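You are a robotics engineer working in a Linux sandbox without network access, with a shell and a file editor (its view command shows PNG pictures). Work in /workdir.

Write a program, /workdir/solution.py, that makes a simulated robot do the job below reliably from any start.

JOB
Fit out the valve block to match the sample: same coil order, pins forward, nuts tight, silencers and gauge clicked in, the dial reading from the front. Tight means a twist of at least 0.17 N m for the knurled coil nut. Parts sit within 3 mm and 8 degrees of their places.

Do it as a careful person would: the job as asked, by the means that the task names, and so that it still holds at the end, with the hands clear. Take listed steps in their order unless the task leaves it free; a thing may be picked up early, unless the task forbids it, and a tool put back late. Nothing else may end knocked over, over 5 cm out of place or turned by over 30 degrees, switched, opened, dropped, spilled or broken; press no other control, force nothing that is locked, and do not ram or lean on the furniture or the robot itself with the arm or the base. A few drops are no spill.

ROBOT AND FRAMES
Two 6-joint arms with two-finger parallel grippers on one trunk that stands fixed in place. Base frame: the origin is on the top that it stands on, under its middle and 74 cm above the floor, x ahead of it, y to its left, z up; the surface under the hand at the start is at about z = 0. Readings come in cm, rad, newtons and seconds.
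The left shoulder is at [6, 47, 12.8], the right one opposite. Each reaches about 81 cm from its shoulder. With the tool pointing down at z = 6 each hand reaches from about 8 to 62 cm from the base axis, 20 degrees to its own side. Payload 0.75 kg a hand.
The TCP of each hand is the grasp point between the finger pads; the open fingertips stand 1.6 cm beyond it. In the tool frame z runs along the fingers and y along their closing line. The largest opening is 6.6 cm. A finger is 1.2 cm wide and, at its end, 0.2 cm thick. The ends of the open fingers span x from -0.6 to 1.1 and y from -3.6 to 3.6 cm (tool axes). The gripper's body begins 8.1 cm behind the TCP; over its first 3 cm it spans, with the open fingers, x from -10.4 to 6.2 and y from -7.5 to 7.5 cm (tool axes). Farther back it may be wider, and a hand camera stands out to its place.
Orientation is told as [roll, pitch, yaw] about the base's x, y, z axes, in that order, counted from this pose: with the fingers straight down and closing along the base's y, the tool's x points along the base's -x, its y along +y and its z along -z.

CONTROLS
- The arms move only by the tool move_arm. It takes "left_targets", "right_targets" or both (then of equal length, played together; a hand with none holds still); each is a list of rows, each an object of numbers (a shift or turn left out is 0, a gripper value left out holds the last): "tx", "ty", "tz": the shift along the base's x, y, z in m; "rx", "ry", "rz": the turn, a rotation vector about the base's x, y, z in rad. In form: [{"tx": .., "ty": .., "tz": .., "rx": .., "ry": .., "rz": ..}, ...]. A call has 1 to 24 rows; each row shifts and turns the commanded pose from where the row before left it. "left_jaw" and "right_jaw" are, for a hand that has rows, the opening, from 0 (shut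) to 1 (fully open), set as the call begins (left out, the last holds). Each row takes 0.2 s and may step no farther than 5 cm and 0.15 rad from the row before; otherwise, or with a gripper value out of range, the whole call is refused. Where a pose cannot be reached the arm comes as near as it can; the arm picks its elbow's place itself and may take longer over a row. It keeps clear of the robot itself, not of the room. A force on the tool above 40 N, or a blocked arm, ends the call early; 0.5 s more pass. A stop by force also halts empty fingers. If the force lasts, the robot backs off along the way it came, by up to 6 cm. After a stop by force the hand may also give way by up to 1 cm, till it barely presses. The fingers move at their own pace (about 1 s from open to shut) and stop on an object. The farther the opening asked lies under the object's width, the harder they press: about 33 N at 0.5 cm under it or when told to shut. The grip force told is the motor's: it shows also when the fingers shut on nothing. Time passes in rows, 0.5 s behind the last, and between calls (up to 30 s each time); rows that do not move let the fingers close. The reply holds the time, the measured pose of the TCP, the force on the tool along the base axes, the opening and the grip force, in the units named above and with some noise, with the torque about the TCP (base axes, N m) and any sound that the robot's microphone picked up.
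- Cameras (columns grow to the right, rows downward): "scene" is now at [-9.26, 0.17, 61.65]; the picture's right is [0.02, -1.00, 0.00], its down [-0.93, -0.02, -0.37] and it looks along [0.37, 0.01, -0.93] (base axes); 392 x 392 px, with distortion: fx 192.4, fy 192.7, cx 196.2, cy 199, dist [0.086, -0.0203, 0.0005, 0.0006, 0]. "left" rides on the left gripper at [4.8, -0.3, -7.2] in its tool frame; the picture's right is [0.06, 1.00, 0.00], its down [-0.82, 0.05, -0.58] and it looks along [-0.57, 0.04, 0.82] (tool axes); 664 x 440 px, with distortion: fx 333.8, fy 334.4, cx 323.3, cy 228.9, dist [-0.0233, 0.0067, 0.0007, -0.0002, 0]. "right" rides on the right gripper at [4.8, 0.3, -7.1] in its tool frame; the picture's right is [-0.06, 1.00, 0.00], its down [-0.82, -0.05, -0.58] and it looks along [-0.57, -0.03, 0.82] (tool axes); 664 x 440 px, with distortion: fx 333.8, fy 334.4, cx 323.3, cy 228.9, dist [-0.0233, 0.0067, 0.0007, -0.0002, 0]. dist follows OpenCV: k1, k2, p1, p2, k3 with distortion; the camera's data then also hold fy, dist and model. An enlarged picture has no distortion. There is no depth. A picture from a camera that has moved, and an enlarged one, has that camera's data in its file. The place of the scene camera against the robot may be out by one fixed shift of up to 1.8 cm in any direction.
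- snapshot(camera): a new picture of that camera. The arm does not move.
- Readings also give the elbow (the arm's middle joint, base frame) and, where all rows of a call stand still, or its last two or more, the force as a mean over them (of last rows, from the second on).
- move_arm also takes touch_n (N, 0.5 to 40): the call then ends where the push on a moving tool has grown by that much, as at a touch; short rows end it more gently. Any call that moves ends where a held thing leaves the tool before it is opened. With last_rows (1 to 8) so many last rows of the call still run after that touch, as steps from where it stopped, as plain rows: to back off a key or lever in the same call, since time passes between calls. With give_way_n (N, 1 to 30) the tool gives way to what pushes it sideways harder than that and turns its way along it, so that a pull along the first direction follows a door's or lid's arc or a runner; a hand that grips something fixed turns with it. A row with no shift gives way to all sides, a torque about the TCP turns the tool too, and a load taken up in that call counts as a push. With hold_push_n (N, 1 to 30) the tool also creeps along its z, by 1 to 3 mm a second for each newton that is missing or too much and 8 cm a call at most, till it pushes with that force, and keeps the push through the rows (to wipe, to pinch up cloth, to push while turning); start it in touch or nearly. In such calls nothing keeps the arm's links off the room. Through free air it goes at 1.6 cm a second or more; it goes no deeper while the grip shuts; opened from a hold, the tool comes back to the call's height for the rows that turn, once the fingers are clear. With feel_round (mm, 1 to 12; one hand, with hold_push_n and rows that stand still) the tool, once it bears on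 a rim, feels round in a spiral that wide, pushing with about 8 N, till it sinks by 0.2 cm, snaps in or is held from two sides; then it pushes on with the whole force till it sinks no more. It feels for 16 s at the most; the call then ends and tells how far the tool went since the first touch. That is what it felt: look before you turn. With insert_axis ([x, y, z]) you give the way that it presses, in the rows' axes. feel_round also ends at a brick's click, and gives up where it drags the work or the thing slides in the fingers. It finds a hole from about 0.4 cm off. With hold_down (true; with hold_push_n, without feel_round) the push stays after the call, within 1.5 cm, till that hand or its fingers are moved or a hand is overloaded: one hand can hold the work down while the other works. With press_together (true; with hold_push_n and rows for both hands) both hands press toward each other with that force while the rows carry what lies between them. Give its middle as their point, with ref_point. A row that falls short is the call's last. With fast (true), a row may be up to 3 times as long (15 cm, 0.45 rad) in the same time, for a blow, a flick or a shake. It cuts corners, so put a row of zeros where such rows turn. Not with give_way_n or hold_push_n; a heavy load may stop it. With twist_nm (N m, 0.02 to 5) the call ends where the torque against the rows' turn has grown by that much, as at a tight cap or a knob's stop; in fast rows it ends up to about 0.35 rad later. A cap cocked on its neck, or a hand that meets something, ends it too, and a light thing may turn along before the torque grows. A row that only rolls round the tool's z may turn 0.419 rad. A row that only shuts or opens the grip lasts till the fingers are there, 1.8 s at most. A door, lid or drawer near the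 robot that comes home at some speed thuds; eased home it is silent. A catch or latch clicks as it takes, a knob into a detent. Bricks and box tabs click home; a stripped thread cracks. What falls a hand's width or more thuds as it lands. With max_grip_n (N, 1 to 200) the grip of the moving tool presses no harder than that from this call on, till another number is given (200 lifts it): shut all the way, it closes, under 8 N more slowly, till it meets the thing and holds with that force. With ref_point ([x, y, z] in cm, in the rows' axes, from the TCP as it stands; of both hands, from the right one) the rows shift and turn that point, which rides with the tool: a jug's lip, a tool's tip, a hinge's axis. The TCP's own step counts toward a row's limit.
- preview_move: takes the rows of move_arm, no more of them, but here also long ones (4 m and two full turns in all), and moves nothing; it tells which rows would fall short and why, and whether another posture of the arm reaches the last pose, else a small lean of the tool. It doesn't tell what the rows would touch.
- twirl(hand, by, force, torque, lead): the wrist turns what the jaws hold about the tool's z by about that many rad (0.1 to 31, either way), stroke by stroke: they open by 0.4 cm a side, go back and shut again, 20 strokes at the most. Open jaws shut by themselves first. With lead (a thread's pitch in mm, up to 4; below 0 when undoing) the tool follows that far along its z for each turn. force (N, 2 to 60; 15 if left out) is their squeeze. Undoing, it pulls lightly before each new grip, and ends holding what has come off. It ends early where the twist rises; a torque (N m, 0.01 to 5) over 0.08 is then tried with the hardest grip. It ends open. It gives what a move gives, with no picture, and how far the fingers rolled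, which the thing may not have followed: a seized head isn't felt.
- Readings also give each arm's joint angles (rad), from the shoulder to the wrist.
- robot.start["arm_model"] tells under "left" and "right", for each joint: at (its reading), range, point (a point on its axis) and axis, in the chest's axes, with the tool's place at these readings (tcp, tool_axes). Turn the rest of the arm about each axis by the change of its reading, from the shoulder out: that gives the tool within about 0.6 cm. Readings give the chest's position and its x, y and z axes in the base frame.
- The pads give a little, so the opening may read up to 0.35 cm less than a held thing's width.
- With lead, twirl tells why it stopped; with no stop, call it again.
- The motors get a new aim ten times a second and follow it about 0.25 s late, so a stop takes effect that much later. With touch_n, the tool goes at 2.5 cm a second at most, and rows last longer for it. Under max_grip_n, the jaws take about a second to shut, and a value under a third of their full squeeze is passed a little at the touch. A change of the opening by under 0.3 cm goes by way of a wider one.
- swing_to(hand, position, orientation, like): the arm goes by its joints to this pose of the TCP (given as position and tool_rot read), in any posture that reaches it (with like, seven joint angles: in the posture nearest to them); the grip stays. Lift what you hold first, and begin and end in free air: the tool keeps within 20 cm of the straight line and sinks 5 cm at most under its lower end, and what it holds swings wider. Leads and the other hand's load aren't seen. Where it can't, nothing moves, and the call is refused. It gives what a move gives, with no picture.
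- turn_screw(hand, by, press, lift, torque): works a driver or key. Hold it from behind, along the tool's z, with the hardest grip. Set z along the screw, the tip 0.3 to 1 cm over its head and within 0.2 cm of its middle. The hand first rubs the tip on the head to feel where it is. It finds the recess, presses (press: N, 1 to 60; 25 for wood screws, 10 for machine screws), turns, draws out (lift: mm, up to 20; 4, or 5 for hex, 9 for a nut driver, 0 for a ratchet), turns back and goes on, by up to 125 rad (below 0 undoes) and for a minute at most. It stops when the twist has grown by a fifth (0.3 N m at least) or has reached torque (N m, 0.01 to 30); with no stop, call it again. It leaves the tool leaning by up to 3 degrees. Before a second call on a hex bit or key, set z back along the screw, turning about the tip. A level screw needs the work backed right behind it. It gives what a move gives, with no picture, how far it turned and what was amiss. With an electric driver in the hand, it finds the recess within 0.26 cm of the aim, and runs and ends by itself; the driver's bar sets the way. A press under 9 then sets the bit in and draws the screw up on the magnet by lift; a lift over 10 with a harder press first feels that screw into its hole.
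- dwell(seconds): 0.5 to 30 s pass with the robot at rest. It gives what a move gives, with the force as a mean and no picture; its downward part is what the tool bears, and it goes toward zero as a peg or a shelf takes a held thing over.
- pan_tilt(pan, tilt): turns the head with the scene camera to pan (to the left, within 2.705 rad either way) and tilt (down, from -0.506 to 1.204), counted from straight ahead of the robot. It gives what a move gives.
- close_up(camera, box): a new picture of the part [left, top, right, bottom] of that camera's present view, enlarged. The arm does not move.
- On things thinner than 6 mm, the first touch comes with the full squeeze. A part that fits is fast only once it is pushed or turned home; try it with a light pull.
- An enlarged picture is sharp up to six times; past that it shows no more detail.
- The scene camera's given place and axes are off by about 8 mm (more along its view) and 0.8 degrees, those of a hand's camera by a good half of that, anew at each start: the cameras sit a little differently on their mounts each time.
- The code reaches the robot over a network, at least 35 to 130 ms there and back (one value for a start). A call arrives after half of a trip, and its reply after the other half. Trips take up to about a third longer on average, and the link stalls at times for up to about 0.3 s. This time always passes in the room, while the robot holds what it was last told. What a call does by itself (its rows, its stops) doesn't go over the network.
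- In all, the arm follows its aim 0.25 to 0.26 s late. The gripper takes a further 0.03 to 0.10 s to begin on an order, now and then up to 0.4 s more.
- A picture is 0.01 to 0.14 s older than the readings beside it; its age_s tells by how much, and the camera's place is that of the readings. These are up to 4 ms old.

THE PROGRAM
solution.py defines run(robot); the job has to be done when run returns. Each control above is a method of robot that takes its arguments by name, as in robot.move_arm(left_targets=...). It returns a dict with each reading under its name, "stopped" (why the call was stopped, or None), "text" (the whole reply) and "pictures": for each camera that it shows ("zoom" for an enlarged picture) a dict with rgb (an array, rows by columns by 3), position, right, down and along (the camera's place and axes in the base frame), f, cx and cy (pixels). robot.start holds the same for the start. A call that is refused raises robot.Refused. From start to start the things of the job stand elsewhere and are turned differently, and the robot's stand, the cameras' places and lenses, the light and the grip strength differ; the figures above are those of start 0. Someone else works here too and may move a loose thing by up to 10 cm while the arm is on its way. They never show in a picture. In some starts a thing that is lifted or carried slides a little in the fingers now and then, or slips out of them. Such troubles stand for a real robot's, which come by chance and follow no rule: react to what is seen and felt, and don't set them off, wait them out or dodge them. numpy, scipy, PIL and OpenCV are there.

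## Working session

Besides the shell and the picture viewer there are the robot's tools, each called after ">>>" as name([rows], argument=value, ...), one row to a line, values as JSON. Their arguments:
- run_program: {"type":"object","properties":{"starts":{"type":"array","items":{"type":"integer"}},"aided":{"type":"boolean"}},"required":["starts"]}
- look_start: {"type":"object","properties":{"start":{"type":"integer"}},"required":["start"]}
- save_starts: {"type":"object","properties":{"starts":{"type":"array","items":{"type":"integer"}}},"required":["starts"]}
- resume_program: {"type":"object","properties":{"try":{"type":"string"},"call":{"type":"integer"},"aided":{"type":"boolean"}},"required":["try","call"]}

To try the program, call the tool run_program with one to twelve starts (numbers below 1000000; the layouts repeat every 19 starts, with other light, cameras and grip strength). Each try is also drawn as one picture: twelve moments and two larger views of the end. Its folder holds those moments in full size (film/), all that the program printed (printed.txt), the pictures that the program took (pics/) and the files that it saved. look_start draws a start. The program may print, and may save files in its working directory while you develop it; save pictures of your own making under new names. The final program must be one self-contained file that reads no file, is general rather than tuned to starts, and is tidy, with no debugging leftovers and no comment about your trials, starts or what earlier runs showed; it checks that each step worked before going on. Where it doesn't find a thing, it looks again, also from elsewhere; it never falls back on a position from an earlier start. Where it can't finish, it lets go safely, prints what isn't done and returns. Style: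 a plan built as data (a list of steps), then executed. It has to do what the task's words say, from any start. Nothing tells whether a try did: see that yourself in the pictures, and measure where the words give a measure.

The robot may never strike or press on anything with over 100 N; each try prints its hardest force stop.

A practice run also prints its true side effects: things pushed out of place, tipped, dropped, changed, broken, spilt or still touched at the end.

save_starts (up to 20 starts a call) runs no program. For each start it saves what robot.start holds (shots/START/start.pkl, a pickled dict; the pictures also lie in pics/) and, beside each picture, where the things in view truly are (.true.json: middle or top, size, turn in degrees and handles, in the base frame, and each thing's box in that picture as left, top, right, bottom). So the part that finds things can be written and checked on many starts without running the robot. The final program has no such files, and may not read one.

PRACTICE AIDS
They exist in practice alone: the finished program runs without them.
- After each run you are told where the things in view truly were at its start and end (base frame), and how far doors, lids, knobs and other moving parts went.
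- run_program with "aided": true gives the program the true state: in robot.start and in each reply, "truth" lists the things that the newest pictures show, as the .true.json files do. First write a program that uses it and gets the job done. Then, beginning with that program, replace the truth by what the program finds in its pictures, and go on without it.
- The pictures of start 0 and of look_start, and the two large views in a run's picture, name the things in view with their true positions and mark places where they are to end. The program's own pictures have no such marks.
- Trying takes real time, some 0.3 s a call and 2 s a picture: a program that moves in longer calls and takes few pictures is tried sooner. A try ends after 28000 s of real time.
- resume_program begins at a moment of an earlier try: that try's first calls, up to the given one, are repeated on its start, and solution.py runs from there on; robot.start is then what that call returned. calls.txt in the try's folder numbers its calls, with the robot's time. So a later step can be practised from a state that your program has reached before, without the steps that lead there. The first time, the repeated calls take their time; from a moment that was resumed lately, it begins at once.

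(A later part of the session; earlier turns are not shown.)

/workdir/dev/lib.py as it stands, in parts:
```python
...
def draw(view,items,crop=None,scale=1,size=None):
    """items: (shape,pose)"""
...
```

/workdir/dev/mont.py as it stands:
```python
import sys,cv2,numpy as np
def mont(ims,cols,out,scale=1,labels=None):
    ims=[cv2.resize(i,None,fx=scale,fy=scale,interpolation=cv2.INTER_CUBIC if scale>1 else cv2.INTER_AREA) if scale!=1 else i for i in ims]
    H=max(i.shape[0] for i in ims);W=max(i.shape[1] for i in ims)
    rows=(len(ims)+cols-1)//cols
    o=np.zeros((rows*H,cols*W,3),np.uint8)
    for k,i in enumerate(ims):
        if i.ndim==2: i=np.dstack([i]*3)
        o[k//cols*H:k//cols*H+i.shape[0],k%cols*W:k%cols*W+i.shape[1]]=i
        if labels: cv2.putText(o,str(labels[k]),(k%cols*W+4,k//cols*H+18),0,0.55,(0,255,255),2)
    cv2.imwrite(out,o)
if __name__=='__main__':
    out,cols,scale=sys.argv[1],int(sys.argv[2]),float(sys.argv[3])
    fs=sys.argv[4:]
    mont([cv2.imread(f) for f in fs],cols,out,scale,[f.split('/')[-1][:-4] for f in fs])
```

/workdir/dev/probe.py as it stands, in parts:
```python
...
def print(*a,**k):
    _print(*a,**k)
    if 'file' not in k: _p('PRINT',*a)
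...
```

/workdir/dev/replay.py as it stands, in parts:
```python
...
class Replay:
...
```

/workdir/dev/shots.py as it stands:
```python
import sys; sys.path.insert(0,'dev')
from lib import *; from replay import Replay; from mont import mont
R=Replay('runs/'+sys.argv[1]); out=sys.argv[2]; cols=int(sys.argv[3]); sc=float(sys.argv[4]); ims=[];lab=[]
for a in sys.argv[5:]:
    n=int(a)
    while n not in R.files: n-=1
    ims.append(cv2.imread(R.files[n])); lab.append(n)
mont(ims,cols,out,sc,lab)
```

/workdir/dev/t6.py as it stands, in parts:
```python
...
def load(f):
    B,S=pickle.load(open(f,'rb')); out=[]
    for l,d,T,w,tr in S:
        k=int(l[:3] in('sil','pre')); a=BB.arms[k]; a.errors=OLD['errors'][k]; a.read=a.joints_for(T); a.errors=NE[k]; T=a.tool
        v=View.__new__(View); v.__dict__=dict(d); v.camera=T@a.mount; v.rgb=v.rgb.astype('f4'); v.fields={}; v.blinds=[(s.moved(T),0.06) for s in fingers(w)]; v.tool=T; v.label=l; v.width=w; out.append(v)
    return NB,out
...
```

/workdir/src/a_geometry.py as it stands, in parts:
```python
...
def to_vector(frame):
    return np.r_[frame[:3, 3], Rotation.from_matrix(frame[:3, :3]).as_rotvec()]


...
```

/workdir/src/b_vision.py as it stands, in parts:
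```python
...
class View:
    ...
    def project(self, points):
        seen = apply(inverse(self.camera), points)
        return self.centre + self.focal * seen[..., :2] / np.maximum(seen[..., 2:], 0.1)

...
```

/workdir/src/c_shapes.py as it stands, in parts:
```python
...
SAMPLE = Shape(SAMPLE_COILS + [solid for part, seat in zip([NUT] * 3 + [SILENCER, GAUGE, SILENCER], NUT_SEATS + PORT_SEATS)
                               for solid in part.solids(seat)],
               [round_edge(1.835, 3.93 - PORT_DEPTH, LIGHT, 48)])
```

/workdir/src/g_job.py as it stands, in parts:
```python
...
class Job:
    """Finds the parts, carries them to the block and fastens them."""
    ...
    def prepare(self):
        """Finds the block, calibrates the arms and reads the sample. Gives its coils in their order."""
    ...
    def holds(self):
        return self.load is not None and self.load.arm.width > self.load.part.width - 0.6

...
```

View /workdir/v/a.png

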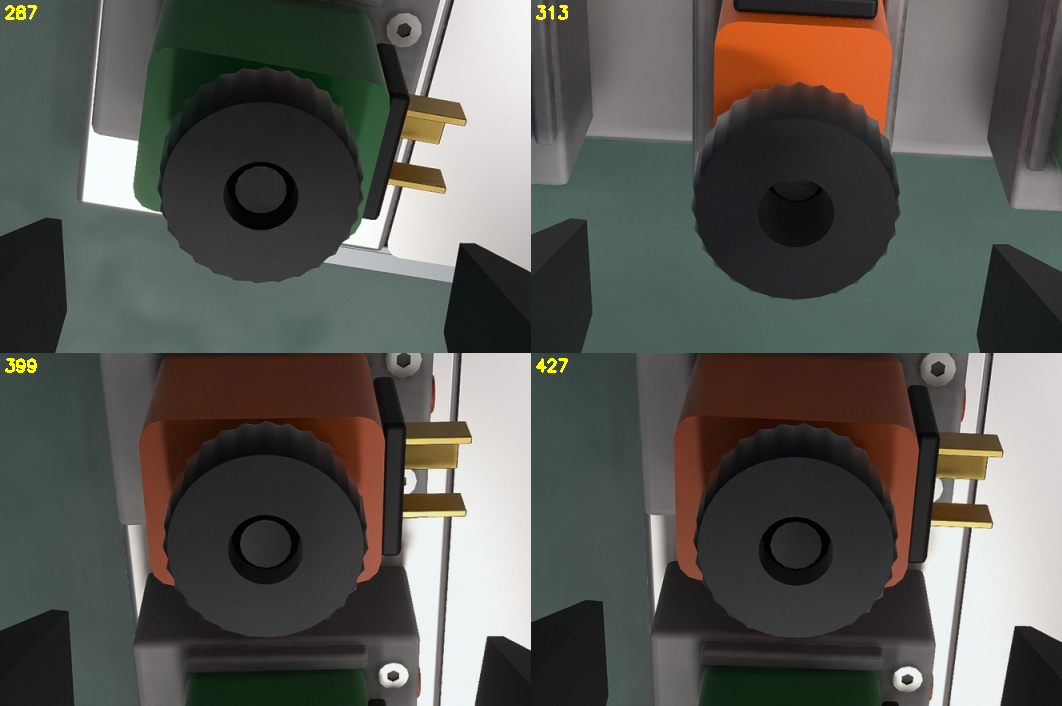

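```bash
cd /workdir && grep -v -e stroke -e "(tighten" -e "free_roll" -e "torque grew" runs/015_start12/trace.txt | cut -c1-200 | grep -v "  sight (" | head -120
```

```text
84   survey nut(1,24) coi(6,31) nut(0,31) coi(9,21) nut(3,19) coi(8,26) sil(14,-9 L) gau(16,-25) sil(14,-18 L) sil(38,-24 L) sil(37,35 L)
84 perform (left coil on) cpu 35
87   inspect (coil, [ 7.59 25.56  0.5   0.    0.   18.  ]) -> [ 7.43 25.56  0.82 -0.02 -0.02 23.3 ]
88   choose (coil, [ 7.43 25.56  0.82 -0.02 -0.02 23.3 ], [18.66  7.25  5.2   0.    0.   -0.25]) -> (left, [  0.    -0.     2.4    0.    -0.   180.01], [18.66  7.25  5.2   0.    0.   -0.25])
101     aim block 68 0.99 [-0.    0.01 -0.04 -0.03  0.02 -0.04] held [ -0.03   0.    -2.37  -0.06   0.11 178.92] change [-0.01  0.    0.    0.03 -0.18 -0.15]
105     (enter, 0.80, [-0.01  0.07  3.65]) F [ 0.2 -3.   3.3] tw 0.02 w 2.11
110     (check, left coil on, [-0.01  0.03  0.07 -0.   -0.   -0.01]) F [ 0.1 -1.4 -2.8] tw 0.01 w 3.6
110 perform (middle coil on) cpu 37
113   inspect (coil, [ 8.86 20.61  0.5   0.    0.   18.  ]) -> [   8.73   20.55    0.83   -1.45    0.15 -170.87]
114   choose (coil, [   8.73   20.55    0.83   -1.45    0.15 -170.87], [18.63  2.05  5.2   0.    0.   -0.25]) -> (left, [-0.   0.   2.4  0.  -0.   0. ], [18.63  2.05  5.2   0.    0.   -0.25])
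131     aim block 72 1.0 [-0.01 -0.01  0.   -0.04  0.06  0.01] held [ 0.03  0.01 -2.37  0.28 -0.01 -0.09] change [ 0.    0.01  0.01 -0.06 -0.12  0.06]
136     (enter, 0.80, [ 0.03 -0.01  3.42]) F [ 0.6 -0.5  3.1] tw 0.01 w 2.11
141     (check, middle coil on, [0.22 0.04 0.1  0.03 0.02 0.01]) F [ 1.1 -1.5 -3.6] tw 0.01 w 3.6
141 PRINT middle coil on: the coil does not sit right
141 recover () cpu 39
153   survey nut(1,24) coi(6,31) nut(0,31) nut(3,19) sil(14,-9 L) gau(16,-25) sil(16,-19) coi(21,2) sil(38,-24 L) sil(21,7 L) nut(4,30) sil(37,35 L)
156   inspect (coil, [21.08  1.99  0.5   0.    0.    0.  ]) -> [ 18.64   1.99   5.24   0.12   0.09 179.97]
158   choose (coil, [ 18.64   1.99   5.24   0.12   0.09 179.97], [18.63  2.05  5.2   0.    0.   -0.25]) -> (right, [  0.    -0.     2.4    0.    -0.   180.01], [18.63  2.05  5.2   0.    0.   -0.25])
172     aim block 47 0.96 [ 0.02  0.01 -0.01  0.08 -0.02 -0.07] held [ -0.03   0.02  -2.2   -0.18  -0.52 178.47] change [-0.04  0.02  0.01 -0.08  0.05  0.68]
176     (enter, 0.80, [-0.03  0.03  3.37]) F [0.8 1.9 1.3] tw 0.04 w 2.11
181     (check, middle coil on, [ 0.05  0.02  0.07  0.   -0.   -0.  ]) F [ 0.6  1.  -3.5] tw 0.02 w 3.6
181 perform (right coil on) cpu 56
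186   inspect (coil, [ 6.22 30.67  0.5   0.    0.   18.  ]) -> [ 6.05 30.6   0.86  0.06 -0.02 19.58]
188   choose (coil, [ 6.05 30.6   0.86  0.06 -0.02 19.58], [18.61 -3.15  5.2   0.    0.   -0.25]) -> None
197   choose (coil, [ 6.05 30.6   0.86  0.06 -0.02 19.58], [12.25  5.18  2.4   0.    0.   -0.25]) -> None
208   choose (coil, [ 6.05 30.6   0.86  0.06 -0.02 19.58], [12.22 -1.02  2.4   0.    0.   -0.25]) -> None
208 PRINT right coil on: neither hand can take the coil to its place
208 recover () cpu 62
220   survey nut(1,24) coi(6,31) nut(0,31) nut(3,19) sil(14,-9 L) gau(16,-25) coi(20,2) sil(16,-19) sil(38,-24 L) sil(21,7 L) nut(4,30) coi(21,7) sil(37,35 L)
223   inspect (coil, [ 6.22 30.67  0.5   0.    0.   18.  ]) -> [ 6.08 30.6   0.85  0.04 -0.17 19.53]
225   choose (coil, [ 6.08 30.6   0.85  0.04 -0.17 19.53], [18.61 -3.15  5.2   0.    0.   -0.25]) -> None
234   choose (coil, [ 6.08 30.6   0.85  0.04 -0.17 19.53], [12.25  5.18  2.4   0.    0.   -0.25]) -> None
245   choose (coil, [ 6.08 30.6   0.85  0.04 -0.17 19.53], [12.22 -1.02  2.4   0.    0.   -0.25]) -> None
245 PRINT right coil on: neither hand can take the coil to its place
245 recover () cpu 92
257   survey nut(1,24) coi(6,31) nut(0,31) nut(3,19) sil(14,-9 L) gau(16,-25) coi(20,2) sil(14,-18 L) sil(38,-24 L) sil(21,7 L) sil(37,35 L)
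260   inspect (coil, [ 6.22 30.67  0.5   0.    0.   18.  ]) -> [ 6.08 30.61  0.86  0.05 -0.06 19.32]
262   choose (coil, [ 6.08 30.61  0.86  0.05 -0.06 19.32], [18.61 -3.15  5.2   0.    0.   -0.25]) -> None
271   choose (coil, [ 6.08 30.61  0.86  0.05 -0.06 19.32], [12.25  5.18  2.4   0.    0.   -0.25]) -> None
282   choose (coil, [ 6.08 30.61  0.86  0.05 -0.06 19.32], [12.22 -1.02  2.4   0.    0.   -0.25]) -> None
282 PRINT right coil on: neither hand can take the coil to its place
282 recover () cpu 119
294   survey nut(1,24) coi(6,31) nut(0,31) nut(3,19) sil(14,-9 L) gau(16,-25) coi(20,2) sil(16,-19) sil(38,-24 L) sil(21,7 L)
297   inspect (coil, [ 6.22 30.67  0.5   0.    0.   18.  ]) -> [ 6.06 30.59  0.81  0.01 -0.07 19.39]
299   choose (coil, [ 6.06 30.59  0.81  0.01 -0.07 19.39], [18.61 -3.15  5.2   0.    0.   -0.25]) -> None
308   choose (coil, [ 6.06 30.59  0.81  0.01 -0.07 19.39], [12.25  5.18  2.4   0.    0.   -0.25]) -> None
319   choose (coil, [ 6.06 30.59  0.81  0.01 -0.07 19.39], [12.22 -1.02  2.4   0.    0.   -0.25]) -> None
319 PRINT right coil on: neither hand can take the coil to its place
319 recover () cpu 145
321 perform (left nut on) cpu 145
331   survey nut(1,24) coi(6,31) nut(0,31) nut(3,19) sil(14,-9 L) gau(16,-25) coi(20,2) sil(14,-18 L) sil(38,-24 L) sil(21,7 L)
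334   inspect (nut, [ 1.08 23.82  0.5   0.    0.    0.  ]) -> [ 1.05 23.68  0.44 -1.97  0.57  3.42]
335   choose (nut, [ 1.05 23.68  0.44 -1.97  0.57  3.42], [18.66  7.25  8.2   0.    0.   -0.25]) -> (left, [   0.      0.      1.9    -0.     -0.   -112.51], [ 18.66   7.25   8.2    0.     0.   112.26
350     aim block 28 0.93 [-0.01  0.02  0.02 -0.1   0.06 -0.03] held [  0.18  -0.02  -1.38 -21.72 -14.81 110.5 ] change [ -0.12  -0.02  -0.47  -0.31 -22.43  -0.17]
354     (enter, 0.80, [ 0.31 -0.1   0.97]) F [ 1.4  2.4 13.4] tw 0.13 w 2.26
356     aim block 48 0.94 [ 0.01 -0.01 -0.02 -0.06  0.12  0.08] held [  0.14   0.01  -1.84   0.02  -0.6  112.19] change [ 0.04  0.03  0.46 -0.16 22.02 -0.12]
363     (enter, 0.80, [0.13 0.04 0.52]) F [ 0.4 -2.7  6.4] tw 0.02 w 2.26
367     (check, left nut on, [ 0.09  0.02  0.61  0.02 -0.01  0.04]) F [-0.3 -1.9 -3.4] tw 0.01 w 3.76
367 perform (left nut tight) cpu 171
434     (check, left nut tight, [ 0.01  0.14 -0.18  0.03  0.    0.05]) F [ 0.5 -1.6 -3.1] tw 0.03 w 3.72
434 perform (middle nut on) cpu 172
437   inspect (nut, [ 0.23 30.66  0.5   0.    0.    0.  ]) -> [ 0.43 30.28  0.53 -0.74  0.4   4.01]
438   choose (nut, [ 0.43 30.28  0.53 -0.74  0.4   4.01], [18.63  2.05  8.2   0.    0.   -0.25]) -> (left, [   0.      0.      1.9    -0.     -0.   -157.51], [ 18.63   2.05   8.2    0.     0.   157.26
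452     aim block 47 1.0 [ 0.   -0.01  0.   -0.04  0.04 -0.01] held [ -0.06  -0.03  -1.57 -23.79  -4.54 155.15] change [ -0.04  -0.03  -0.39  -0.02 -17.23   0.03]
460     (enter, 0.80, [ 0.17 -0.04  0.94]) F [ 3.1 -1.2 13.3] tw 0.07 w 2.28
462     aim block 77 0.97 [ 0.   -0.01 -0.02 -0.03  0.07  0.05] held [ -0.06  -0.03  -1.58 -23.75  -5.01 155.22] change [-0.    0.    0.   -0.32 -0.03 -0.13]
465     (enter, 0.80, [ 0.16 -0.07  0.96]) F [ 3.3 -1.4 13. ] tw 0.08 w 2.28
467     aim block 75 0.96 [-0.    0.02  0.   -0.07  0.12  0.04] held [ -0.05  -0.02  -1.58 -23.68  -5.34 155.18] change [-0.01  0.01  0.   -0.25 -0.    0.01]
472     (enter, 0.80, [ 0.12 -0.07  1.41]) F [ 1.9  1.2 16.5] tw 0.06 w 2.28
474     aim block 78 0.97 [ 0.01  0.    0.01 -0.03  0.15  0.09] held [ -0.05  -0.01  -1.57 -23.61  -5.64 155.17] change [ 0.    0.   -0.01 -0.21  0.01 -0.03]
479     (enter, 0.80, [ 0.01 -0.07  0.93]) F [ 2.1 -0.4 14.7] tw 0.1 w 2.28
483     (check, middle nut on, [ 0.01  0.01  0.79 -0.    0.    0.04]) F [ 1.4 -1.1 -2.8] tw 0.03 w 3.77
483 perform (middle nut tight) cpu 174
549     (check, middle nut tight, [-0.03  0.   -0.04  0.    0.02  0.05]) F [ 0.9 -1.4 -3.4] tw 0.01 w 3.72
549 perform (left silencer in) cpu 175
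553   inspect (silencer, [  14.39   -8.7     1.3   106.66   34.66 -106.66]) -> [  14.69   -8.85    0.44  106.62   35.   -106.55]
553   choose (silencer, [  14.69   -8.85    0.44  106.62   35.   -106.55], [12.06  8.28  0.9   0.    0.   -0.25]) -> None
553   choose (silencer, [  14.69   -8.85    0.44  106.62   35.   -106.55], [12.06  8.28  0.9   0.    0.   -0.25]) -> None
555   choose (silencer, [  14.69   -8.85    0.44  106.62   35.   -106.55], [12.03  2.08  0.9   0.    0.   -0.25]) -> (right, [  -0.99   -0.      4.14   68.8     0.09 -166.2 ], [12.03  2.08  0.9   0.  
560   sight TROUBLE the silencer is not where it was
560 PRINT left silencer in: the silencer is not where it was
560 recover () cpu 180
573   survey nut(3,19) coi(6,30) sil(14,-9 L) gau(17,-25) coi(20,2) sil(17,-19) sil(38,-24 L) sil(21,7 L) sil(37,35 L) coi(20,8)
576   inspect (silencer, [  14.39   -8.7     1.3   106.66   34.66 -106.66]) -> [  14.59   -8.92    0.78  106.4    34.66 -106.43]
576   choose (silencer, [  14.59   -8.92    0.78  106.4    34.66 -106.43], [12.06  8.28  0.9   0.    0.   -0.25]) -> None
576   choose (silencer, [  14.59   -8.92    0.78  106.4    34.66 -106.43], [12.06  8.28  0.9   0.    0.   -0.25]) -> None
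578   choose (silencer, [  14.59   -8.92    0.78  106.4    34.66 -106.43], [12.03  2.08  0.9   0.    0.   -0.25]) -> (right, [ -0.99   0.     4.14 -68.79   0.11 166.17], [12.03  2.08  0.9   0.    0.  
583   sight TROUBLE the silencer is not where it was
583 PRINT left silencer in: the silencer is not where it was
583 recover () cpu 206
596   survey nut(3,19) coi(6,30) sil(14,-9 L) coi(20,2) gau(17,-25) sil(15,-18 L) sil(38,-24 L) sil(21,7 L) sil(37,35 L)
599   inspect (silencer, [  14.39   -8.7     1.3   106.66   34.66 -106.66]) -> [  14.66   -8.85    0.41  106.73   35.18 -106.61]
599   choose (silencer, [  14.66   -8.85    0.41  106.73   35.18 -106.61], [12.06  8.28  0.9   0.    0.   -0.25]) -> None
599   choose (silencer, [  14.66   -8.85    0.41  106.73   35.18 -106.61], [12.06  8.28  0.9   0.    0.   -0.25]) -> None
601   choose (silencer, [  14.66   -8.85    0.41  106.73   35.18 -106.61], [12.03  2.08  0.9   0.    0.   -0.25]) -> (right, [ -0.8   -0.     4.36   0.15 -55.01   0.29], [ 12.03   2.08   0.9    0.    
625     aim block 66 1.0 [-0.04 -0.01 -0.   -0.06  0.24  0.01] held [-3.07  0.06 -3.29  0.28 54.38 -0.75] change [ 0.    0.06  0.03 -0.28 -0.19  0.39]
637     (enter, 0.80, [0.35 0.05 1.44]) F [-6.4 -8.4 12.5] tw 0.82 w 1.45
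639     aim block 55 1.0 [-0.06 -0.02 -0.02 -0.06  0.26  0.02] held [-3.07  0.05 -3.29  0.28 54.17 -0.75] change [-0.01 -0.   -0.    0.01 -0.21  0.  ]
649     (enter, 0.80, [0.39 0.09 1.45]) F [-3.5 -5.5 13.3] tw 0.41 w 1.46
651     aim block 56 1.0 [-0.05 -0.02 -0.02 -0.05  0.23  0.04] held [-3.06  0.04 -3.3   0.16 53.92 -0.7 ] change [-0.01 -0.01  0.01  0.07 -0.25 -0.1 ]
663     (enter, 0.80, [-0.05  0.11  1.01]) F [-1.9 -5.2  8.2] tw 0.58 w 1.46
668   sight TROUBLE the silencer is not where it was
668 PRINT left silencer in: the silencer is not where it was
668 recover () cpu 233
681   survey nut(3,19) coi(6,30) coi(20,2) gau(17,-26) sil(12,2) sil(18,-20) sil(38,-24 L) sil(21,7 L) sil(37,35 L)
684   inspect (silencer, [12.14  2.1   0.5   0.    0.    0.  ]) -> [12.03  1.99  0.36 -0.1  -0.29 -4.14]
685   choose (silencer, [12.03  1.99  0.36 -0.1  -0.29 -4.14], [12.06  8.28  0.9   0.    0.   -0.25]) -> (left, [ -0.    0.    3.8  -0.   -0.  -67.5], [12.06  8.28  0.9   0.    0.   22.25])
700     aim block 26 1.0 [ 0.02  0.01  0.01  0.   -0.02 -0.  ] held [  0.39  -0.29  -3.67  -8.55 -13.09  66.82] change [ -0.4   -0.29  -0.23  -0.07 -14.93   0.04]
710     (enter, 0.80, [-0.21 -0.14  1.26]) F [-2.2  0.6 10. ] tw 0.07 w 1.43
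712     aim block 7 0.35 [ 0.    0.01  0.    0.    0.   -0.  ] held [  0.34  -0.32  -3.85  -8.97 -13.    66.73] change [ 0.05 -0.03  0.18  0.36 -0.15  0.13]
719     (enter, 0.80, [-0.29 -0.14  1.17]) F [-1.2  3.2 10.4] tw 0.04 w 1.43
720     (push, 0.00, [-0.28 -0.11  0.95]) F [-2.7  3.9 19.3] tw 0.15 w 1.43
721     (push, 0.25, [-0.33 -0.08  0.85]) F [-2.6  7.3 21.7] tw 0.11 w 1.43
722     (push, 0.50, [-0.46 -0.01  0.67]) F [-4.8 13.1 23.7] tw 0.02 w 1.39
725 PRINT left silencer in: the silencer has not clicked in
725 recover () cpu 256
727 perform (right silencer in) cpu 256
737   survey nut(3,19) coi(6,30) coi(20,2) gau(17,-26) sil(18,-20) sil(12,8) sil(38,-24 L) sil(21,7 L)
740   inspect (silencer, [ 17.94 -20.05   0.5    0.     0.     0.  ]) -> None
744   inspect (silencer, [12.23  8.38  0.5   0.    0.    0.  ]) -> [ 12.05   8.6    1.35   2.54   0.31 -12.13]
```

```bash
cd /workdir && grep -v -e stroke -e "(tighten" -e "free_roll" -e "torque grew" runs/015_start16/trace.txt | cut -c1-200 | grep -v "  sight (" | head -75; grep -e "check, gauge" runs/015_start*/trace.txt | cut -c1-200
```

```text
79   survey nut(16,-28) nut(16,-22) nut(15,-18) gau(10,26) coi(7,-19) coi(10,-29) gau(-3,-24) coi(-10,-25) coi(9,-24) sil(-12,-32 L) sil(-3,-17) sil(28,20) sil(-12,-27 L) sil(29,16) coi(-10,-30) sil(-
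79 perform (left coil on) cpu 36
82   inspect (coil, [   8.92  -24.01    0.5    -0.     -0.   -162.01]) -> [   9.04  -24.39    0.88   -0.09    0.05 -162.23]
83   choose (coil, [   9.04  -24.39    0.88   -0.09    0.05 -162.23], [ 11.23  -2.33   5.2    0.     0.   180.01]) -> (right, [  0.    -0.     2.4    0.    -0.   180.01], [ 11.23  -2.33   5.2    0.   
96     aim block 74 0.96 [-0.01  0.   -0.01  0.03  0.01  0.02] held [   0.02   -0.01   -2.45   -0.09    0.2  -178.64] change [-0.02 -0.01  0.02 -0.14 -0.12 -0.33]
99     (enter, 0.80, [-0.02  0.    3.28]) F [0.4 1.1 3.2] tw 0.03 w 2.08
104     (check, left coil on, [-0.06 -0.04  0.08 -0.01 -0.01  0.  ]) F [ 0.6  0.  -4.8] tw 0.05 w 3.58
104 perform (middle coil on) cpu 38
107   inspect (coil, [  6.54 -18.97   0.5    0.     0.   144.01]) -> [  6.69 -19.2    0.8   -0.12   0.47 138.52]
107   choose (coil, [  6.69 -19.2    0.8   -0.12   0.47 138.52], [ 11.23   2.87   5.2    0.     0.   180.01]) -> None
108   choose (coil, [  6.69 -19.2    0.8   -0.12   0.47 138.52], [ 17.63  -0.23   2.4    0.     0.   180.01]) -> (right, [ -0.77   0.     2.69 -44.54   0.   174.42], [ 17.63  -0.23   2.4    0.     0. 
122     aim block 9 0.45 [-0.05  0.    0.03  0.   -0.    0.  ] held [   0.97   -0.01   -2.31   58.05   -0.26 -169.24] change [-0.31 -0.01 -0.32  0.46 -8.69  0.12]
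125     (enter, 0.80, [0.03 0.04 0.36]) F [ 3.1  0.7 12.2] tw 0.15 w 2.1
127     aim block 0 0.0 [0. 0. 0. 0. 0. 0.] held [   0.96   -0.02   -2.3    58.04   -0.69 -169.24] change [ 0.   -0.01 -0.01  0.26  0.    0.09]
135     (enter, 0.80, [0.09 0.12 0.36]) F [-3.8 -8.  12.4] tw 0.05 w 2.1
137     aim block 0 0.0 [0. 0. 0. 0. 0. 0.] held [   0.96   -0.03   -2.3    57.97   -0.97 -169.28] change [ 0.   -0.01  0.    0.16  0.05  0.08]
146     (enter, 0.80, [0.05 0.09 0.36]) F [-0.5 -5.6 12. ] tw 0.01 w 2.1
148     aim block 0 0.0 [0. 0. 0. 0. 0. 0.] held [   0.96   -0.03   -2.3    57.98   -1.03 -169.25] change [-0.   -0.    0.    0.05 -0.01 -0.01]
150     (enter, 0.80, [0.04 0.05 0.37]) F [ 3.7  2.5 15.5] tw 0.12 w 2.1
152     aim block 0 0.0 [0. 0. 0. 0. 0. 0.] held [   1.19   -0.04   -2.54   58.21   -1.2  -169.15] change [-0.23 -0.01  0.23  0.11 -0.16  0.02]
160     (enter, 0.80, [ 0.08 -0.    0.41]) F [ 2.9  1.4 18. ] tw 0.11 w 2.1
162     aim block 0 0.0 [0. 0. 0. 0. 0. 0.] held [   1.19   -0.04   -2.54   58.21   -1.22 -169.17] change [-0.   -0.    0.    0.    0.    0.02]
166     (enter, 0.80, [0.02 0.09 0.4 ]) F [ 1.6  0.6 10.3] tw 0.11 w 2.08
166 PRINT middle coil on: the coil does not go into its place
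166 recover () cpu 40
170     aim block 0 0.0 [ 0.  0.  0.  0. -0.  0.] held [   1.18   -0.04   -2.53   58.19   -1.47 -169.17] change [ 0.02 -0.01 -0.01  0.15  0.02  0.05]
174     (enter, 0.80, [-0.19  0.28  0.23]) F [ 0.8 -3.6 17.2] tw 0.11 w 2.1
176     aim block 0 0.0 [ 0.  0.  0.  0. -0.  0.] held [   1.14   -0.06   -2.54   58.04   -2.94 -168.83] change [ 0.04 -0.01  0.01  1.01  0.02 -0.02]
178     (enter, 0.80, [-0.03  0.32  0.22]) F [ 2.1 -1.7 16.5] tw 0.17 w 2.1
180     aim block 0 0.0 [ 0.  0.  0.  0. -0.  0.] held [   1.14   -0.09   -2.54   58.07   -3.95 -168.94] change [ 0.01 -0.03  0.    0.56 -0.    0.33]
182     (enter, 0.80, [0.   0.38 0.2 ]) F [-0.1 -3.  16.1] tw 0.1 w 2.1
184     aim block 0 0.0 [ 0.  0.  0.  0. -0.  0.] held [   1.13   -0.11   -2.55   58.07   -4.56 -169.06] change [ 0.01 -0.02  0.    0.32  0.02  0.25]
188     (enter, 0.80, [-0.09  0.3   0.23]) F [-2.9 -4.1 15.2] tw 0.03 w 2.1
190     aim block 0 0.0 [ 0.  0.  0.  0. -0.  0.] held [   1.12   -0.12   -2.54   58.02   -4.91 -169.15] change [ 0.01 -0.01 -0.    0.19  0.04  0.14]
193     (enter, 0.80, [-0.02  0.3   0.19]) F [-0.9 -2.7 17.7] tw 0.04 w 2.1
208   survey nut(16,-28) nut(15,-18) nut(16,-22) coi(7,-18) gau(10,26) coi(10,-29) gau(-3,-24) sil(-12,-32 L) sil(-3,-17) sil(-12,-27 L) sil(28,20) sil(29,16) coi(-10,-25) coi(-10,-31) coi(12,-2) sil(
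211   inspect (coil, [  6.54 -18.36   0.5    0.     0.   -54.  ]) -> [  6.67 -18.55   0.89   0.47  -0.01 135.76]
211   choose (coil, [  6.67 -18.55   0.89   0.47  -0.01 135.76], [ 11.23   2.87   5.2    0.     0.   180.01]) -> None
212   choose (coil, [  6.67 -18.55   0.89   0.47  -0.01 135.76], [ 17.63  -0.23   2.4    0.     0.   180.01]) -> (right, [ -0.77   0.     2.69 -44.54   0.   174.42], [ 17.63  -0.23   2.4    0.     0. 
226     aim block 7 0.3 [-0.04  0.    0.01  0.   -0.    0.  ] held [   0.98   -0.02   -2.37   57.77   -0.53 -169.39] change [-0.29 -0.02 -0.32  0.62 -8.24 -0.08]
229     (enter, 0.80, [-0.03  0.01  0.35]) F [ 1.1 -0.7 11.8] tw 0.07 w 2.08
231     aim block 0 0.0 [0. 0. 0. 0. 0. 0.] held [   0.98   -0.02   -2.38   57.73   -0.7  -169.29] change [-0.   -0.    0.01  0.14  0.01 -0.07]
234     (enter, 0.80, [0.02 0.   0.34]) F [-1.8 -6.5 10.3] tw 0.05 w 2.08
236     aim block 0 0.0 [0. 0. 0. 0. 0. 0.] held [   0.97   -0.02   -2.37   57.76   -0.86 -169.35] change [ 0.01 -0.01 -0.01  0.08 -0.01  0.09]
240     (enter, 0.80, [-0.02  0.01  0.35]) F [ 2.7  1.3 13.4] tw 0.11 w 2.1
242     aim block 0 0.0 [0. 0. 0. 0. 0. 0.] held [   0.99   -0.02   -2.39   57.73   -0.99 -169.3 ] change [-0.01 -0.    0.02  0.1   0.01 -0.03]
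245     (enter, 0.80, [0.06 0.05 0.35]) F [ 1.3  1.2 12.7] tw 0.05 w 2.08
247     aim block 0 0.0 [0. 0. 0. 0. 0. 0.] held [   0.98   -0.03   -2.38   57.77   -1.07 -169.31] change [ 0.01 -0.   -0.01  0.04 -0.02  0.04]
251     (enter, 0.80, [0.06 0.06 0.35]) F [ 4.3  3.7 14. ] tw 0.08 w 2.1
253     aim block 0 0.0 [0. 0. 0. 0. 0. 0.] held [   0.98   -0.03   -2.38   57.8    -1.17 -169.37] change [ 0.   -0.01  0.    0.04 -0.    0.09]
261     (enter, 0.80, [-0.06 -0.04  0.35]) F [ 0.7 -1.  10.4] tw 0.11 w 2.1
261 PRINT middle coil on: the coil does not go into its place
261 recover () cpu 63
265     aim block 0 0.0 [ 0.  0.  0. -0. -0.  0.] held [   0.96   -0.04   -2.37   57.7    -1.41 -169.35] change [ 0.02 -0.   -0.01  0.16  0.06  0.  ]
274     (enter, 0.80, [-0.08  0.39  0.28]) F [ 2.2 -3.4 17. ] tw 0.16 w 2.1
276     aim block 0 0.0 [ 0.  0.  0. -0. -0.  0.] held [   0.97   -0.05   -2.39   57.61   -2.78 -168.75] change [-0.01 -0.02  0.02  1.02 -0.07 -0.27]
280     (enter, 0.80, [-0.05  0.26  0.24]) F [ 0.  -2.5 17.6] tw 0.13 w 2.1
282     aim block 0 0.0 [ 0.  0.  0. -0. -0.  0.] held [   0.95   -0.09   -2.4    57.63   -4.1  -168.9 ] change [ 0.01 -0.04  0.01  0.75  0.01  0.43]
285     (enter, 0.80, [0.01 0.34 0.23]) F [ 0.1 -1.6 15.7] tw 0.16 w 2.1
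287     aim block 0 0.0 [ 0.  0.  0. -0. -0.  0.] held [   0.95   -0.11   -2.4    57.54   -4.71 -169.01] change [ 0.   -0.02 -0.    0.34  0.07  0.21]
292     (enter, 0.80, [0.11 0.31 0.22]) F [-0.8 -2.7 15.5] tw 0.1 w 2.1
294     aim block 0 0.0 [ 0.  0.  0. -0. -0.  0.] held [   0.95   -0.12   -2.4    57.63   -4.98 -169.11] change [ 0.   -0.01  0.    0.12 -0.04  0.18]
301     (enter, 0.80, [0.1  0.29 0.14]) F [-0.2 -3.  17.9] tw 0.12 w 2.1
316   survey nut(16,-28) nut(16,-22) nut(15,-18) coi(7,-18) gau(10,26) coi(10,-29) gau(-3,-24) coi(-10,-25) sil(-12,-32 L) sil(-3,-17) sil(28,20) sil(29,16) sil(-12,-28 L) coi(-10,-31) sil(18,3) coi(1
319   inspect (coil, [  6.67 -17.78   0.5    0.     0.   -54.  ]) -> [  6.81 -17.91   0.85   0.19   0.21 132.79]
319   choose (coil, [  6.81 -17.91   0.85   0.19   0.21 132.79], [ 11.23   2.87   5.2    0.     0.   180.01]) -> None
319 PRINT middle coil on: neither hand can take the coil to its place
319 recover () cpu 81
331   survey nut(16,-28) nut(16,-22) nut(15,-18) coi(7,-18) gau(10,26) coi(10,-29) gau(-3,-24) coi(-10,-25) sil(-3,-17) sil(-12,-32 L) sil(-12,-27 L) sil(28,20) sil(29,16) coi(-10,-30) sil(18,3) coi(1
334   inspect (coil, [  6.67 -17.78   0.5    0.     0.   -54.  ]) -> [  6.79 -17.91   0.85   0.11   0.3  132.79]
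334   choose (coil, [  6.79 -17.91   0.85   0.11   0.3  132.79], [ 11.23   2.87   5.2    0.     0.   180.01]) -> None
334 PRINT middle coil on: neither hand can take the coil to its place
334 recover () cpu 101
336 perform (right coil on) cpu 101
346   survey nut(16,-28) nut(16,-22) nut(15,-18) coi(7,-18) gau(10,26) coi(10,-29) gau(-3,-24) coi(-10,-25) sil(-3,-18) sil(-12,-32 L) sil(28,20) sil(29,16) sil(-12,-27 L) coi(-10,-31) coi(13,-3) sil(
runs/015_start0/trace.txt:571     (check, gauge in, [ 0.02  0.02  0.02  0.    0.   -0.05]) F [ 0.1  1.2 -5.1] tw 0.02 w 5.36
runs/015_start12/trace.txt:807     (check, gauge in, [ 0.01 -0.01  0.01 -0.    0.   -0.05]) F [-0.2  1.7 -3.9] tw 0.02 w 5.36
runs/015_start16/trace.txt:747     (check, gauge in, [ 0.02  0.    0.01  0.   -0.   -0.04]) F [ 0.2 -0.5 -4.3] tw 0.01 w 5.36
runs/015_start4/trace.txt:748     (check, gauge in, [ 0.02  0.   -0.01 -0.    0.   -0.04]) F [ -4.6 -12.   -3.3] tw 0.0 w 5.36
```

```bash
cd /workdir && python - <<'E'
import pickle,numpy as np
np.set_printoptions(precision=2,suppress=True,linewidth=200)
for run,rng in (('015_start12',range(183,200)),('015_start16',range(104,110))):
    d=pickle.load(open(f'runs/{run}/log.pkl','rb'))
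    for n in rng:
        name,k,r=d['log'][n-1]
        if name=='preview_move':
            side=list(k)[0]; print(n,side,len(k[side]),r['text'][:400].replace('\n',' | '))
        else: print(n,name, r.get('left_position'), r.get('right_position'))
d=pickle.load(open(f'runs/015_start12/log.pkl','rb'))
for t in d['log'][349][2]['truth']: print(t)
E
python dev/shots.py 015_start12 v/a.png 3 0.6 350 356 452 560 583 700
```

```text
183 move_arm [30.63, 46.88, 27.78] [30.79, -47.3, 28.3]
184 left_targets 15 every row is in reach
185 move_arm [5.7, 31.28, 15.87] [30.72, -47.29, 28.31]
186 close_up None None
187 left_targets 18 left hand would fall short: row 7 (row 7: the arm would meet the robot's body; short by 1.8 cm and 0.0 rad; another posture of the arm reaches the last pose)
188 left_targets 18 left hand would fall short: row 7 (row 7: the arm would meet the robot's body; short by 2.2 cm and 0.0 rad; another posture of the arm reaches the last pose)
189 left_targets 17 left hand would fall short: row 7 (row 7: the arm would meet the robot's body; short by 2.2 cm and 0.0 rad; another posture of the arm reaches the last pose)
190 left_targets 17 left hand would fall short: row 7 (row 7: the arm would meet the robot's body; short by 1.2 cm and 0.0 rad; another posture of the arm reaches the last pose)
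191 left_targets 17 left hand would fall short: row 7 (row 7: the arm would meet the robot's body; short by 1.3 cm and 0.0 rad; another posture of the arm reaches the last pose)
192 left_targets 17 left hand would fall short: row 7 (row 7: the arm would meet the robot's body; short by 2.0 cm and 0.0 rad; another posture of the arm reaches the last pose)
193 left_targets 17 left hand would fall short: row 7 (row 7: the arm would meet the robot's body; short by 1.2 cm and 0.0 rad; another posture of the arm reaches the last pose)
194 left_targets 17 left hand would fall short: row 7 (row 7: the arm would meet the robot's body; short by 1.7 cm and 0.0 rad; another posture of the arm reaches the last pose)
195 left_targets 17 left hand would fall short: row 7 (row 7: the arm would meet the robot's body; short by 1.5 cm and 0.0 rad; another posture of the arm reaches the last pose)
196 left_targets 18 left hand would fall short: row 7 (row 7: the arm would meet the robot's body; short by 0.9 cm and 0.0 rad; another posture of the arm reaches the last pose)
197 left_targets 18 left hand would fall short: row 7 (row 7: the arm would meet the robot's body; short by 0.5 cm and 0.0 rad; another posture of the arm reaches the last pose)
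198 left_targets 18 left hand would fall short: row 7 (row 7: the arm would meet the robot's body; short by 2.2 cm and 0.0 rad; another posture of the arm reaches the last pose)
199 left_targets 18 left hand would fall short: row 7 (row 7: the arm would meet the robot's body; short by 1.2 cm and 0.0 rad; another posture of the arm reaches the last pose)
104 close_up None None
105 right_targets 15 every row is in reach
106 move_arm [30.83, 47.68, 28.01] [6.39, -18.5, 15.44]
107 close_up None None
108 right_targets 22 every row is in reach
109 move_arm [30.82, 47.68, 28.01] [7.72, -20.17, 14.81]
{'name': 'green valve coil', 'centre': [17.9, 7.2, 6.7], 'size': [2.2, 4.2, 3.0], 'yaw': -90.0, 'tilt': 0, 'foot_top_z': [5.2, 8.2]}
{'name': 'orange valve coil', 'centre': [17.9, 2.0, 6.7], 'size': [2.2, 4.2, 3.0], 'yaw': -90.0, 'tilt': 0, 'foot_top_z': [5.2, 8.2]}
{'name': 'blue valve coil', 'centre': [5.4, 30.0, 2.3], 'size': [2.2, 4.2, 3.0], 'yaw': -70.0, 'tilt': 0, 'foot_top_z': [0.8, 3.8]}
{'name': 'knurled coil nut', 'centre': [0.1, 30.2, 1.5], 'size': [2.4, 2.4, 1.4], 'yaw': 91.0, 'tilt': 0, 'foot_top_z': [0.8, 2.2]}
{'name': 'knurled coil nut', 'centre': [18.4, 7.0, 12.7], 'size': [2.4, 2.4, 1.4], 'yaw': 36.0, 'tilt': 2, 'foot_top_z': [11.9, 13.4]}
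{'name': 'knurled coil nut', 'centre': [2.6, 18.4, 1.5], 'size': [2.4, 2.4, 1.4], 'yaw': -74.0, 'tilt': 0, 'foot_top_z': [0.8, 2.2]}
{'name': 'silencer', 'centre': [12.5, -10.4, 0.8], 'size': [1.6, 1.6, 4.9], 'yaw': 126.0, 'tilt': 90, 'foot_top_z': [-0.3, 1.9]}
{'name': 'silencer', 'centre': [15.9, -19.5, 3.2], 'size': [1.6, 1.6, 4.9], 'yaw': -88.0, 'tilt': 0, 'foot_top_z': [0.7, 5.6]}
{'name': 'pressure gauge', 'centre': [16.1, -25.5, 2.7], 'size': [4.0, 4.0, 4.0], 'yaw': -88.0, 'tilt': 0, 'foot_top_z': [0.7, 4.7]}
{'name': 'kit board', 'centre': [4.0, 24.2, 0.4], 'size': [17.0, 13.0, 0.8], 'yaw': -74.0, 'tilt': 0, 'foot_top_z': [0.0, 0.8]}
{'name': 'kit board', 'centre': [15.5, -21.0, 1.1], 'size': [17.0, 8.0, 2.2], 'yaw': -88.0, 'tilt': 0, 'foot_top_z': [0.0, 2.2]}
{'name': 'green parts bin', 'centre': [45.5, -28.0, 3.8], 'size': [11.8, 15.0, 7.5], 'yaw': -88.0, 'tilt': 0, 'foot_top_z': [0.0, 7.5]}
```

View /workdir/v/a.png

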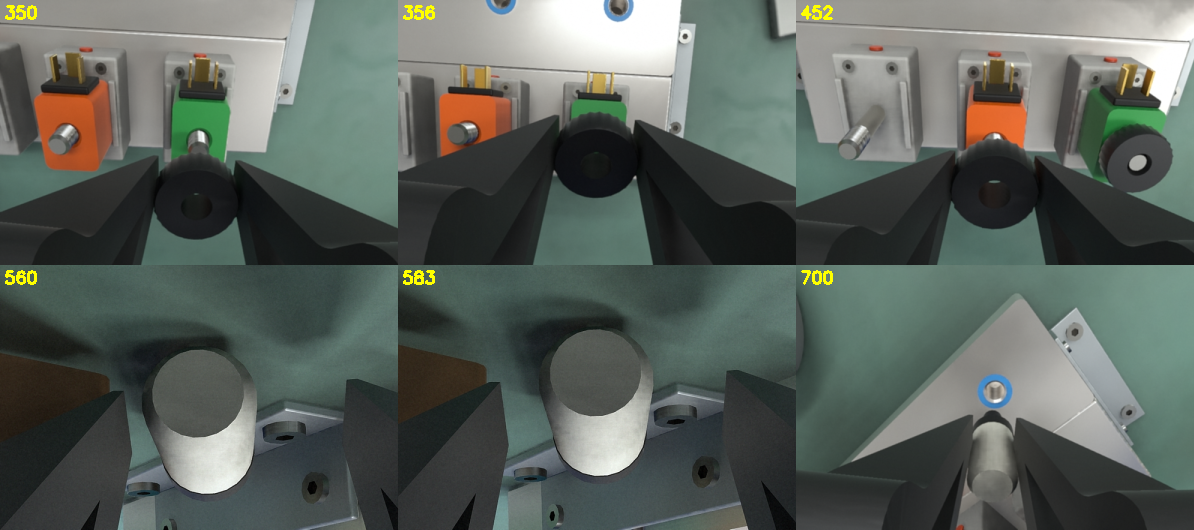

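```bash
cd /workdir && ls runs/015_start16/film | head -20; python dev/mont.py v/a.png 2 1 $(ls runs/015_start16/film/* | tail -2) $(ls runs/015_start12/film/* | tail -2); python -c "
import cv2;print(cv2.imread('v/a.png').shape)"
```

```text
00_0s.png
01_38s.png
02_90s.png
03_147s.png
04_205s.png
05_319s.png
06_440s.png
07_675s.png
08_790s.png
09_924s.png
10_1147s.png
11_1324s.png
(800, 1280, 3)
```

View /workdir/runs/015_start16/film.png

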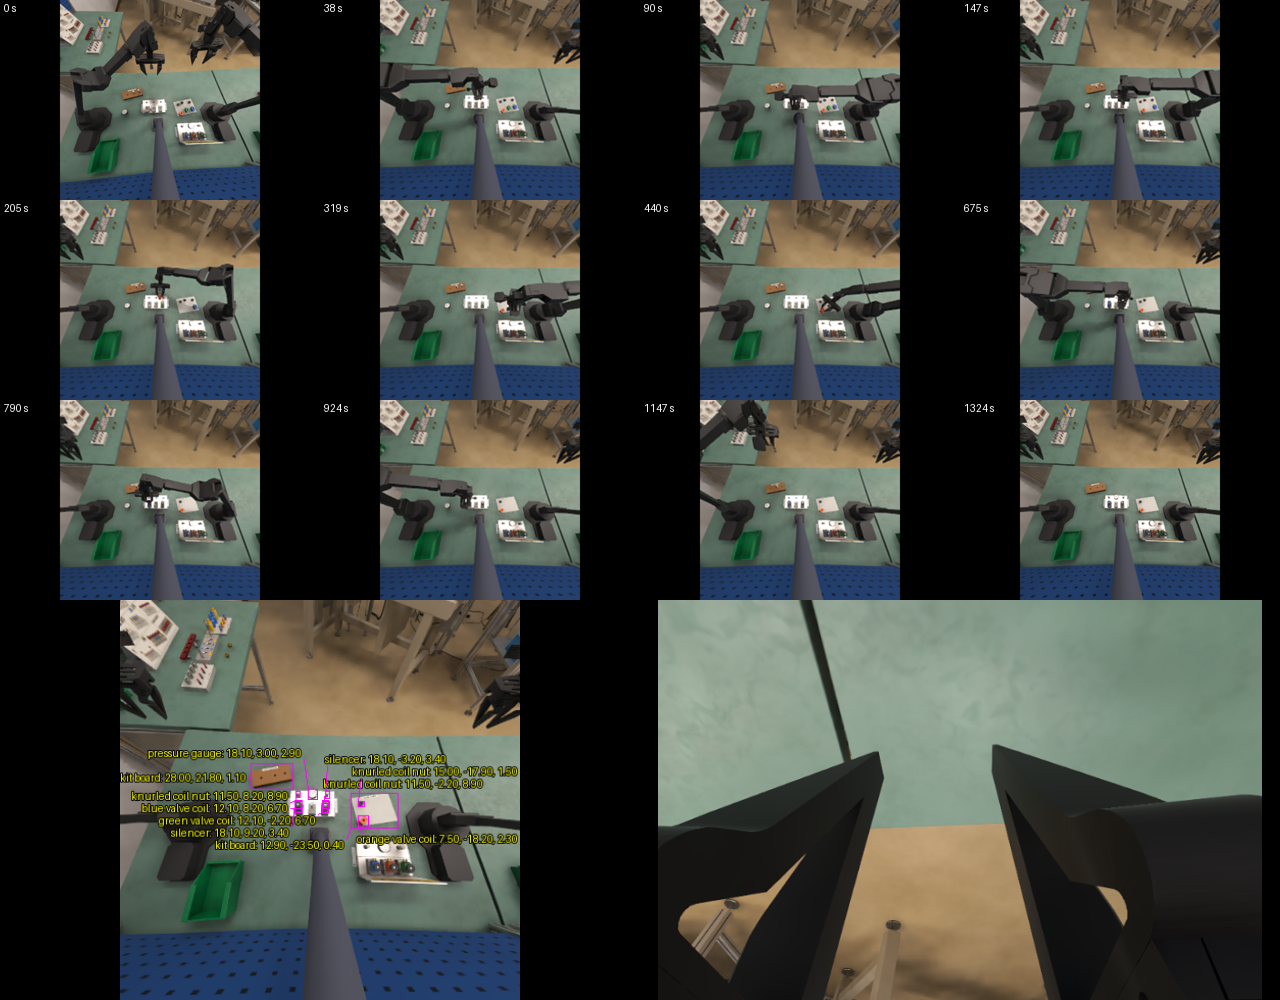

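```bash
cd /workdir && cat > dev/r1.py <<'E'
import sys; sys.path.insert(0,'dev')
from lib import *; from replay import *; from mont import mont
R=Replay('runs/'+sys.argv[1]); J=Job(R)
rs=J.read_sample
def f(views):
    s=rs(views); print('sample',to_vector(s[0]),s[1]); J._s=s; J._v=views; return s
J.read_sample=f
J.prepare(); print(to_vector(J.bench.block), J.bench.head_shift)
import pickle
ims=[]
for v in J._v:
    if v.holds(v.project(J._s[0][:3,3])): v.blinds=[]; ims.append(draw(v,[(SAMPLE,J._s[0])]))
mont(ims,2,'v/a.png',1)
for p,fr in J.loose: print(p.name,to_vector(fr))
E
python dev/r1.py 015_start16
```

```text
sample [ -3.208 -24.011   1.145  -0.027  -0.031   3.135] [array([ 71.044, 116.861,  73.582], dtype=float32), array([172.057,  88.488,  58.349], dtype=float32), array([ 74.951, 101.122, 147.783], dtype=float32)]
[17.834  2.874  2.4    0.     0.     3.141] [ 0.895 -0.537 -0.621]
nut [ 16.135 -28.039   0.5     0.      0.      0.   ]
nut [ 15.999 -21.705   0.5     0.      0.      0.   ]
nut [ 14.592 -17.883   0.5     0.      0.      0.   ]
gauge [10.308 25.571  0.5    0.     0.     0.   ]
coil [  6.544 -18.968   0.5     0.      0.      2.513]
coil [  9.688 -29.034   0.5    -0.     -0.     -2.827]
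gauge [ -3.324 -23.673   0.5     0.      0.      0.   ]
coil [ -9.857 -25.373   0.5     0.      0.      3.142]
coil [  8.925 -24.008   0.5    -0.     -0.     -2.827]
silencer [-11.687 -32.05    1.296   0.      1.571   0.   ]
silencer [ -3.216 -17.496   0.5     0.      0.      0.   ]
silencer [28.171 20.284  0.5    0.     0.     0.   ]
silencer [-12.428 -27.328   1.296   1.209   1.209  -1.209]
silencer [29.187 15.806  0.5    0.     0.     0.   ]
coil [ -9.964 -30.336   0.5     0.      0.      2.827]
silencer [ -3.168 -28.055   1.296   1.209   1.209  -1.209]
silencer [ 7.577 25.533  1.296 -0.492  1.514  0.492]
```

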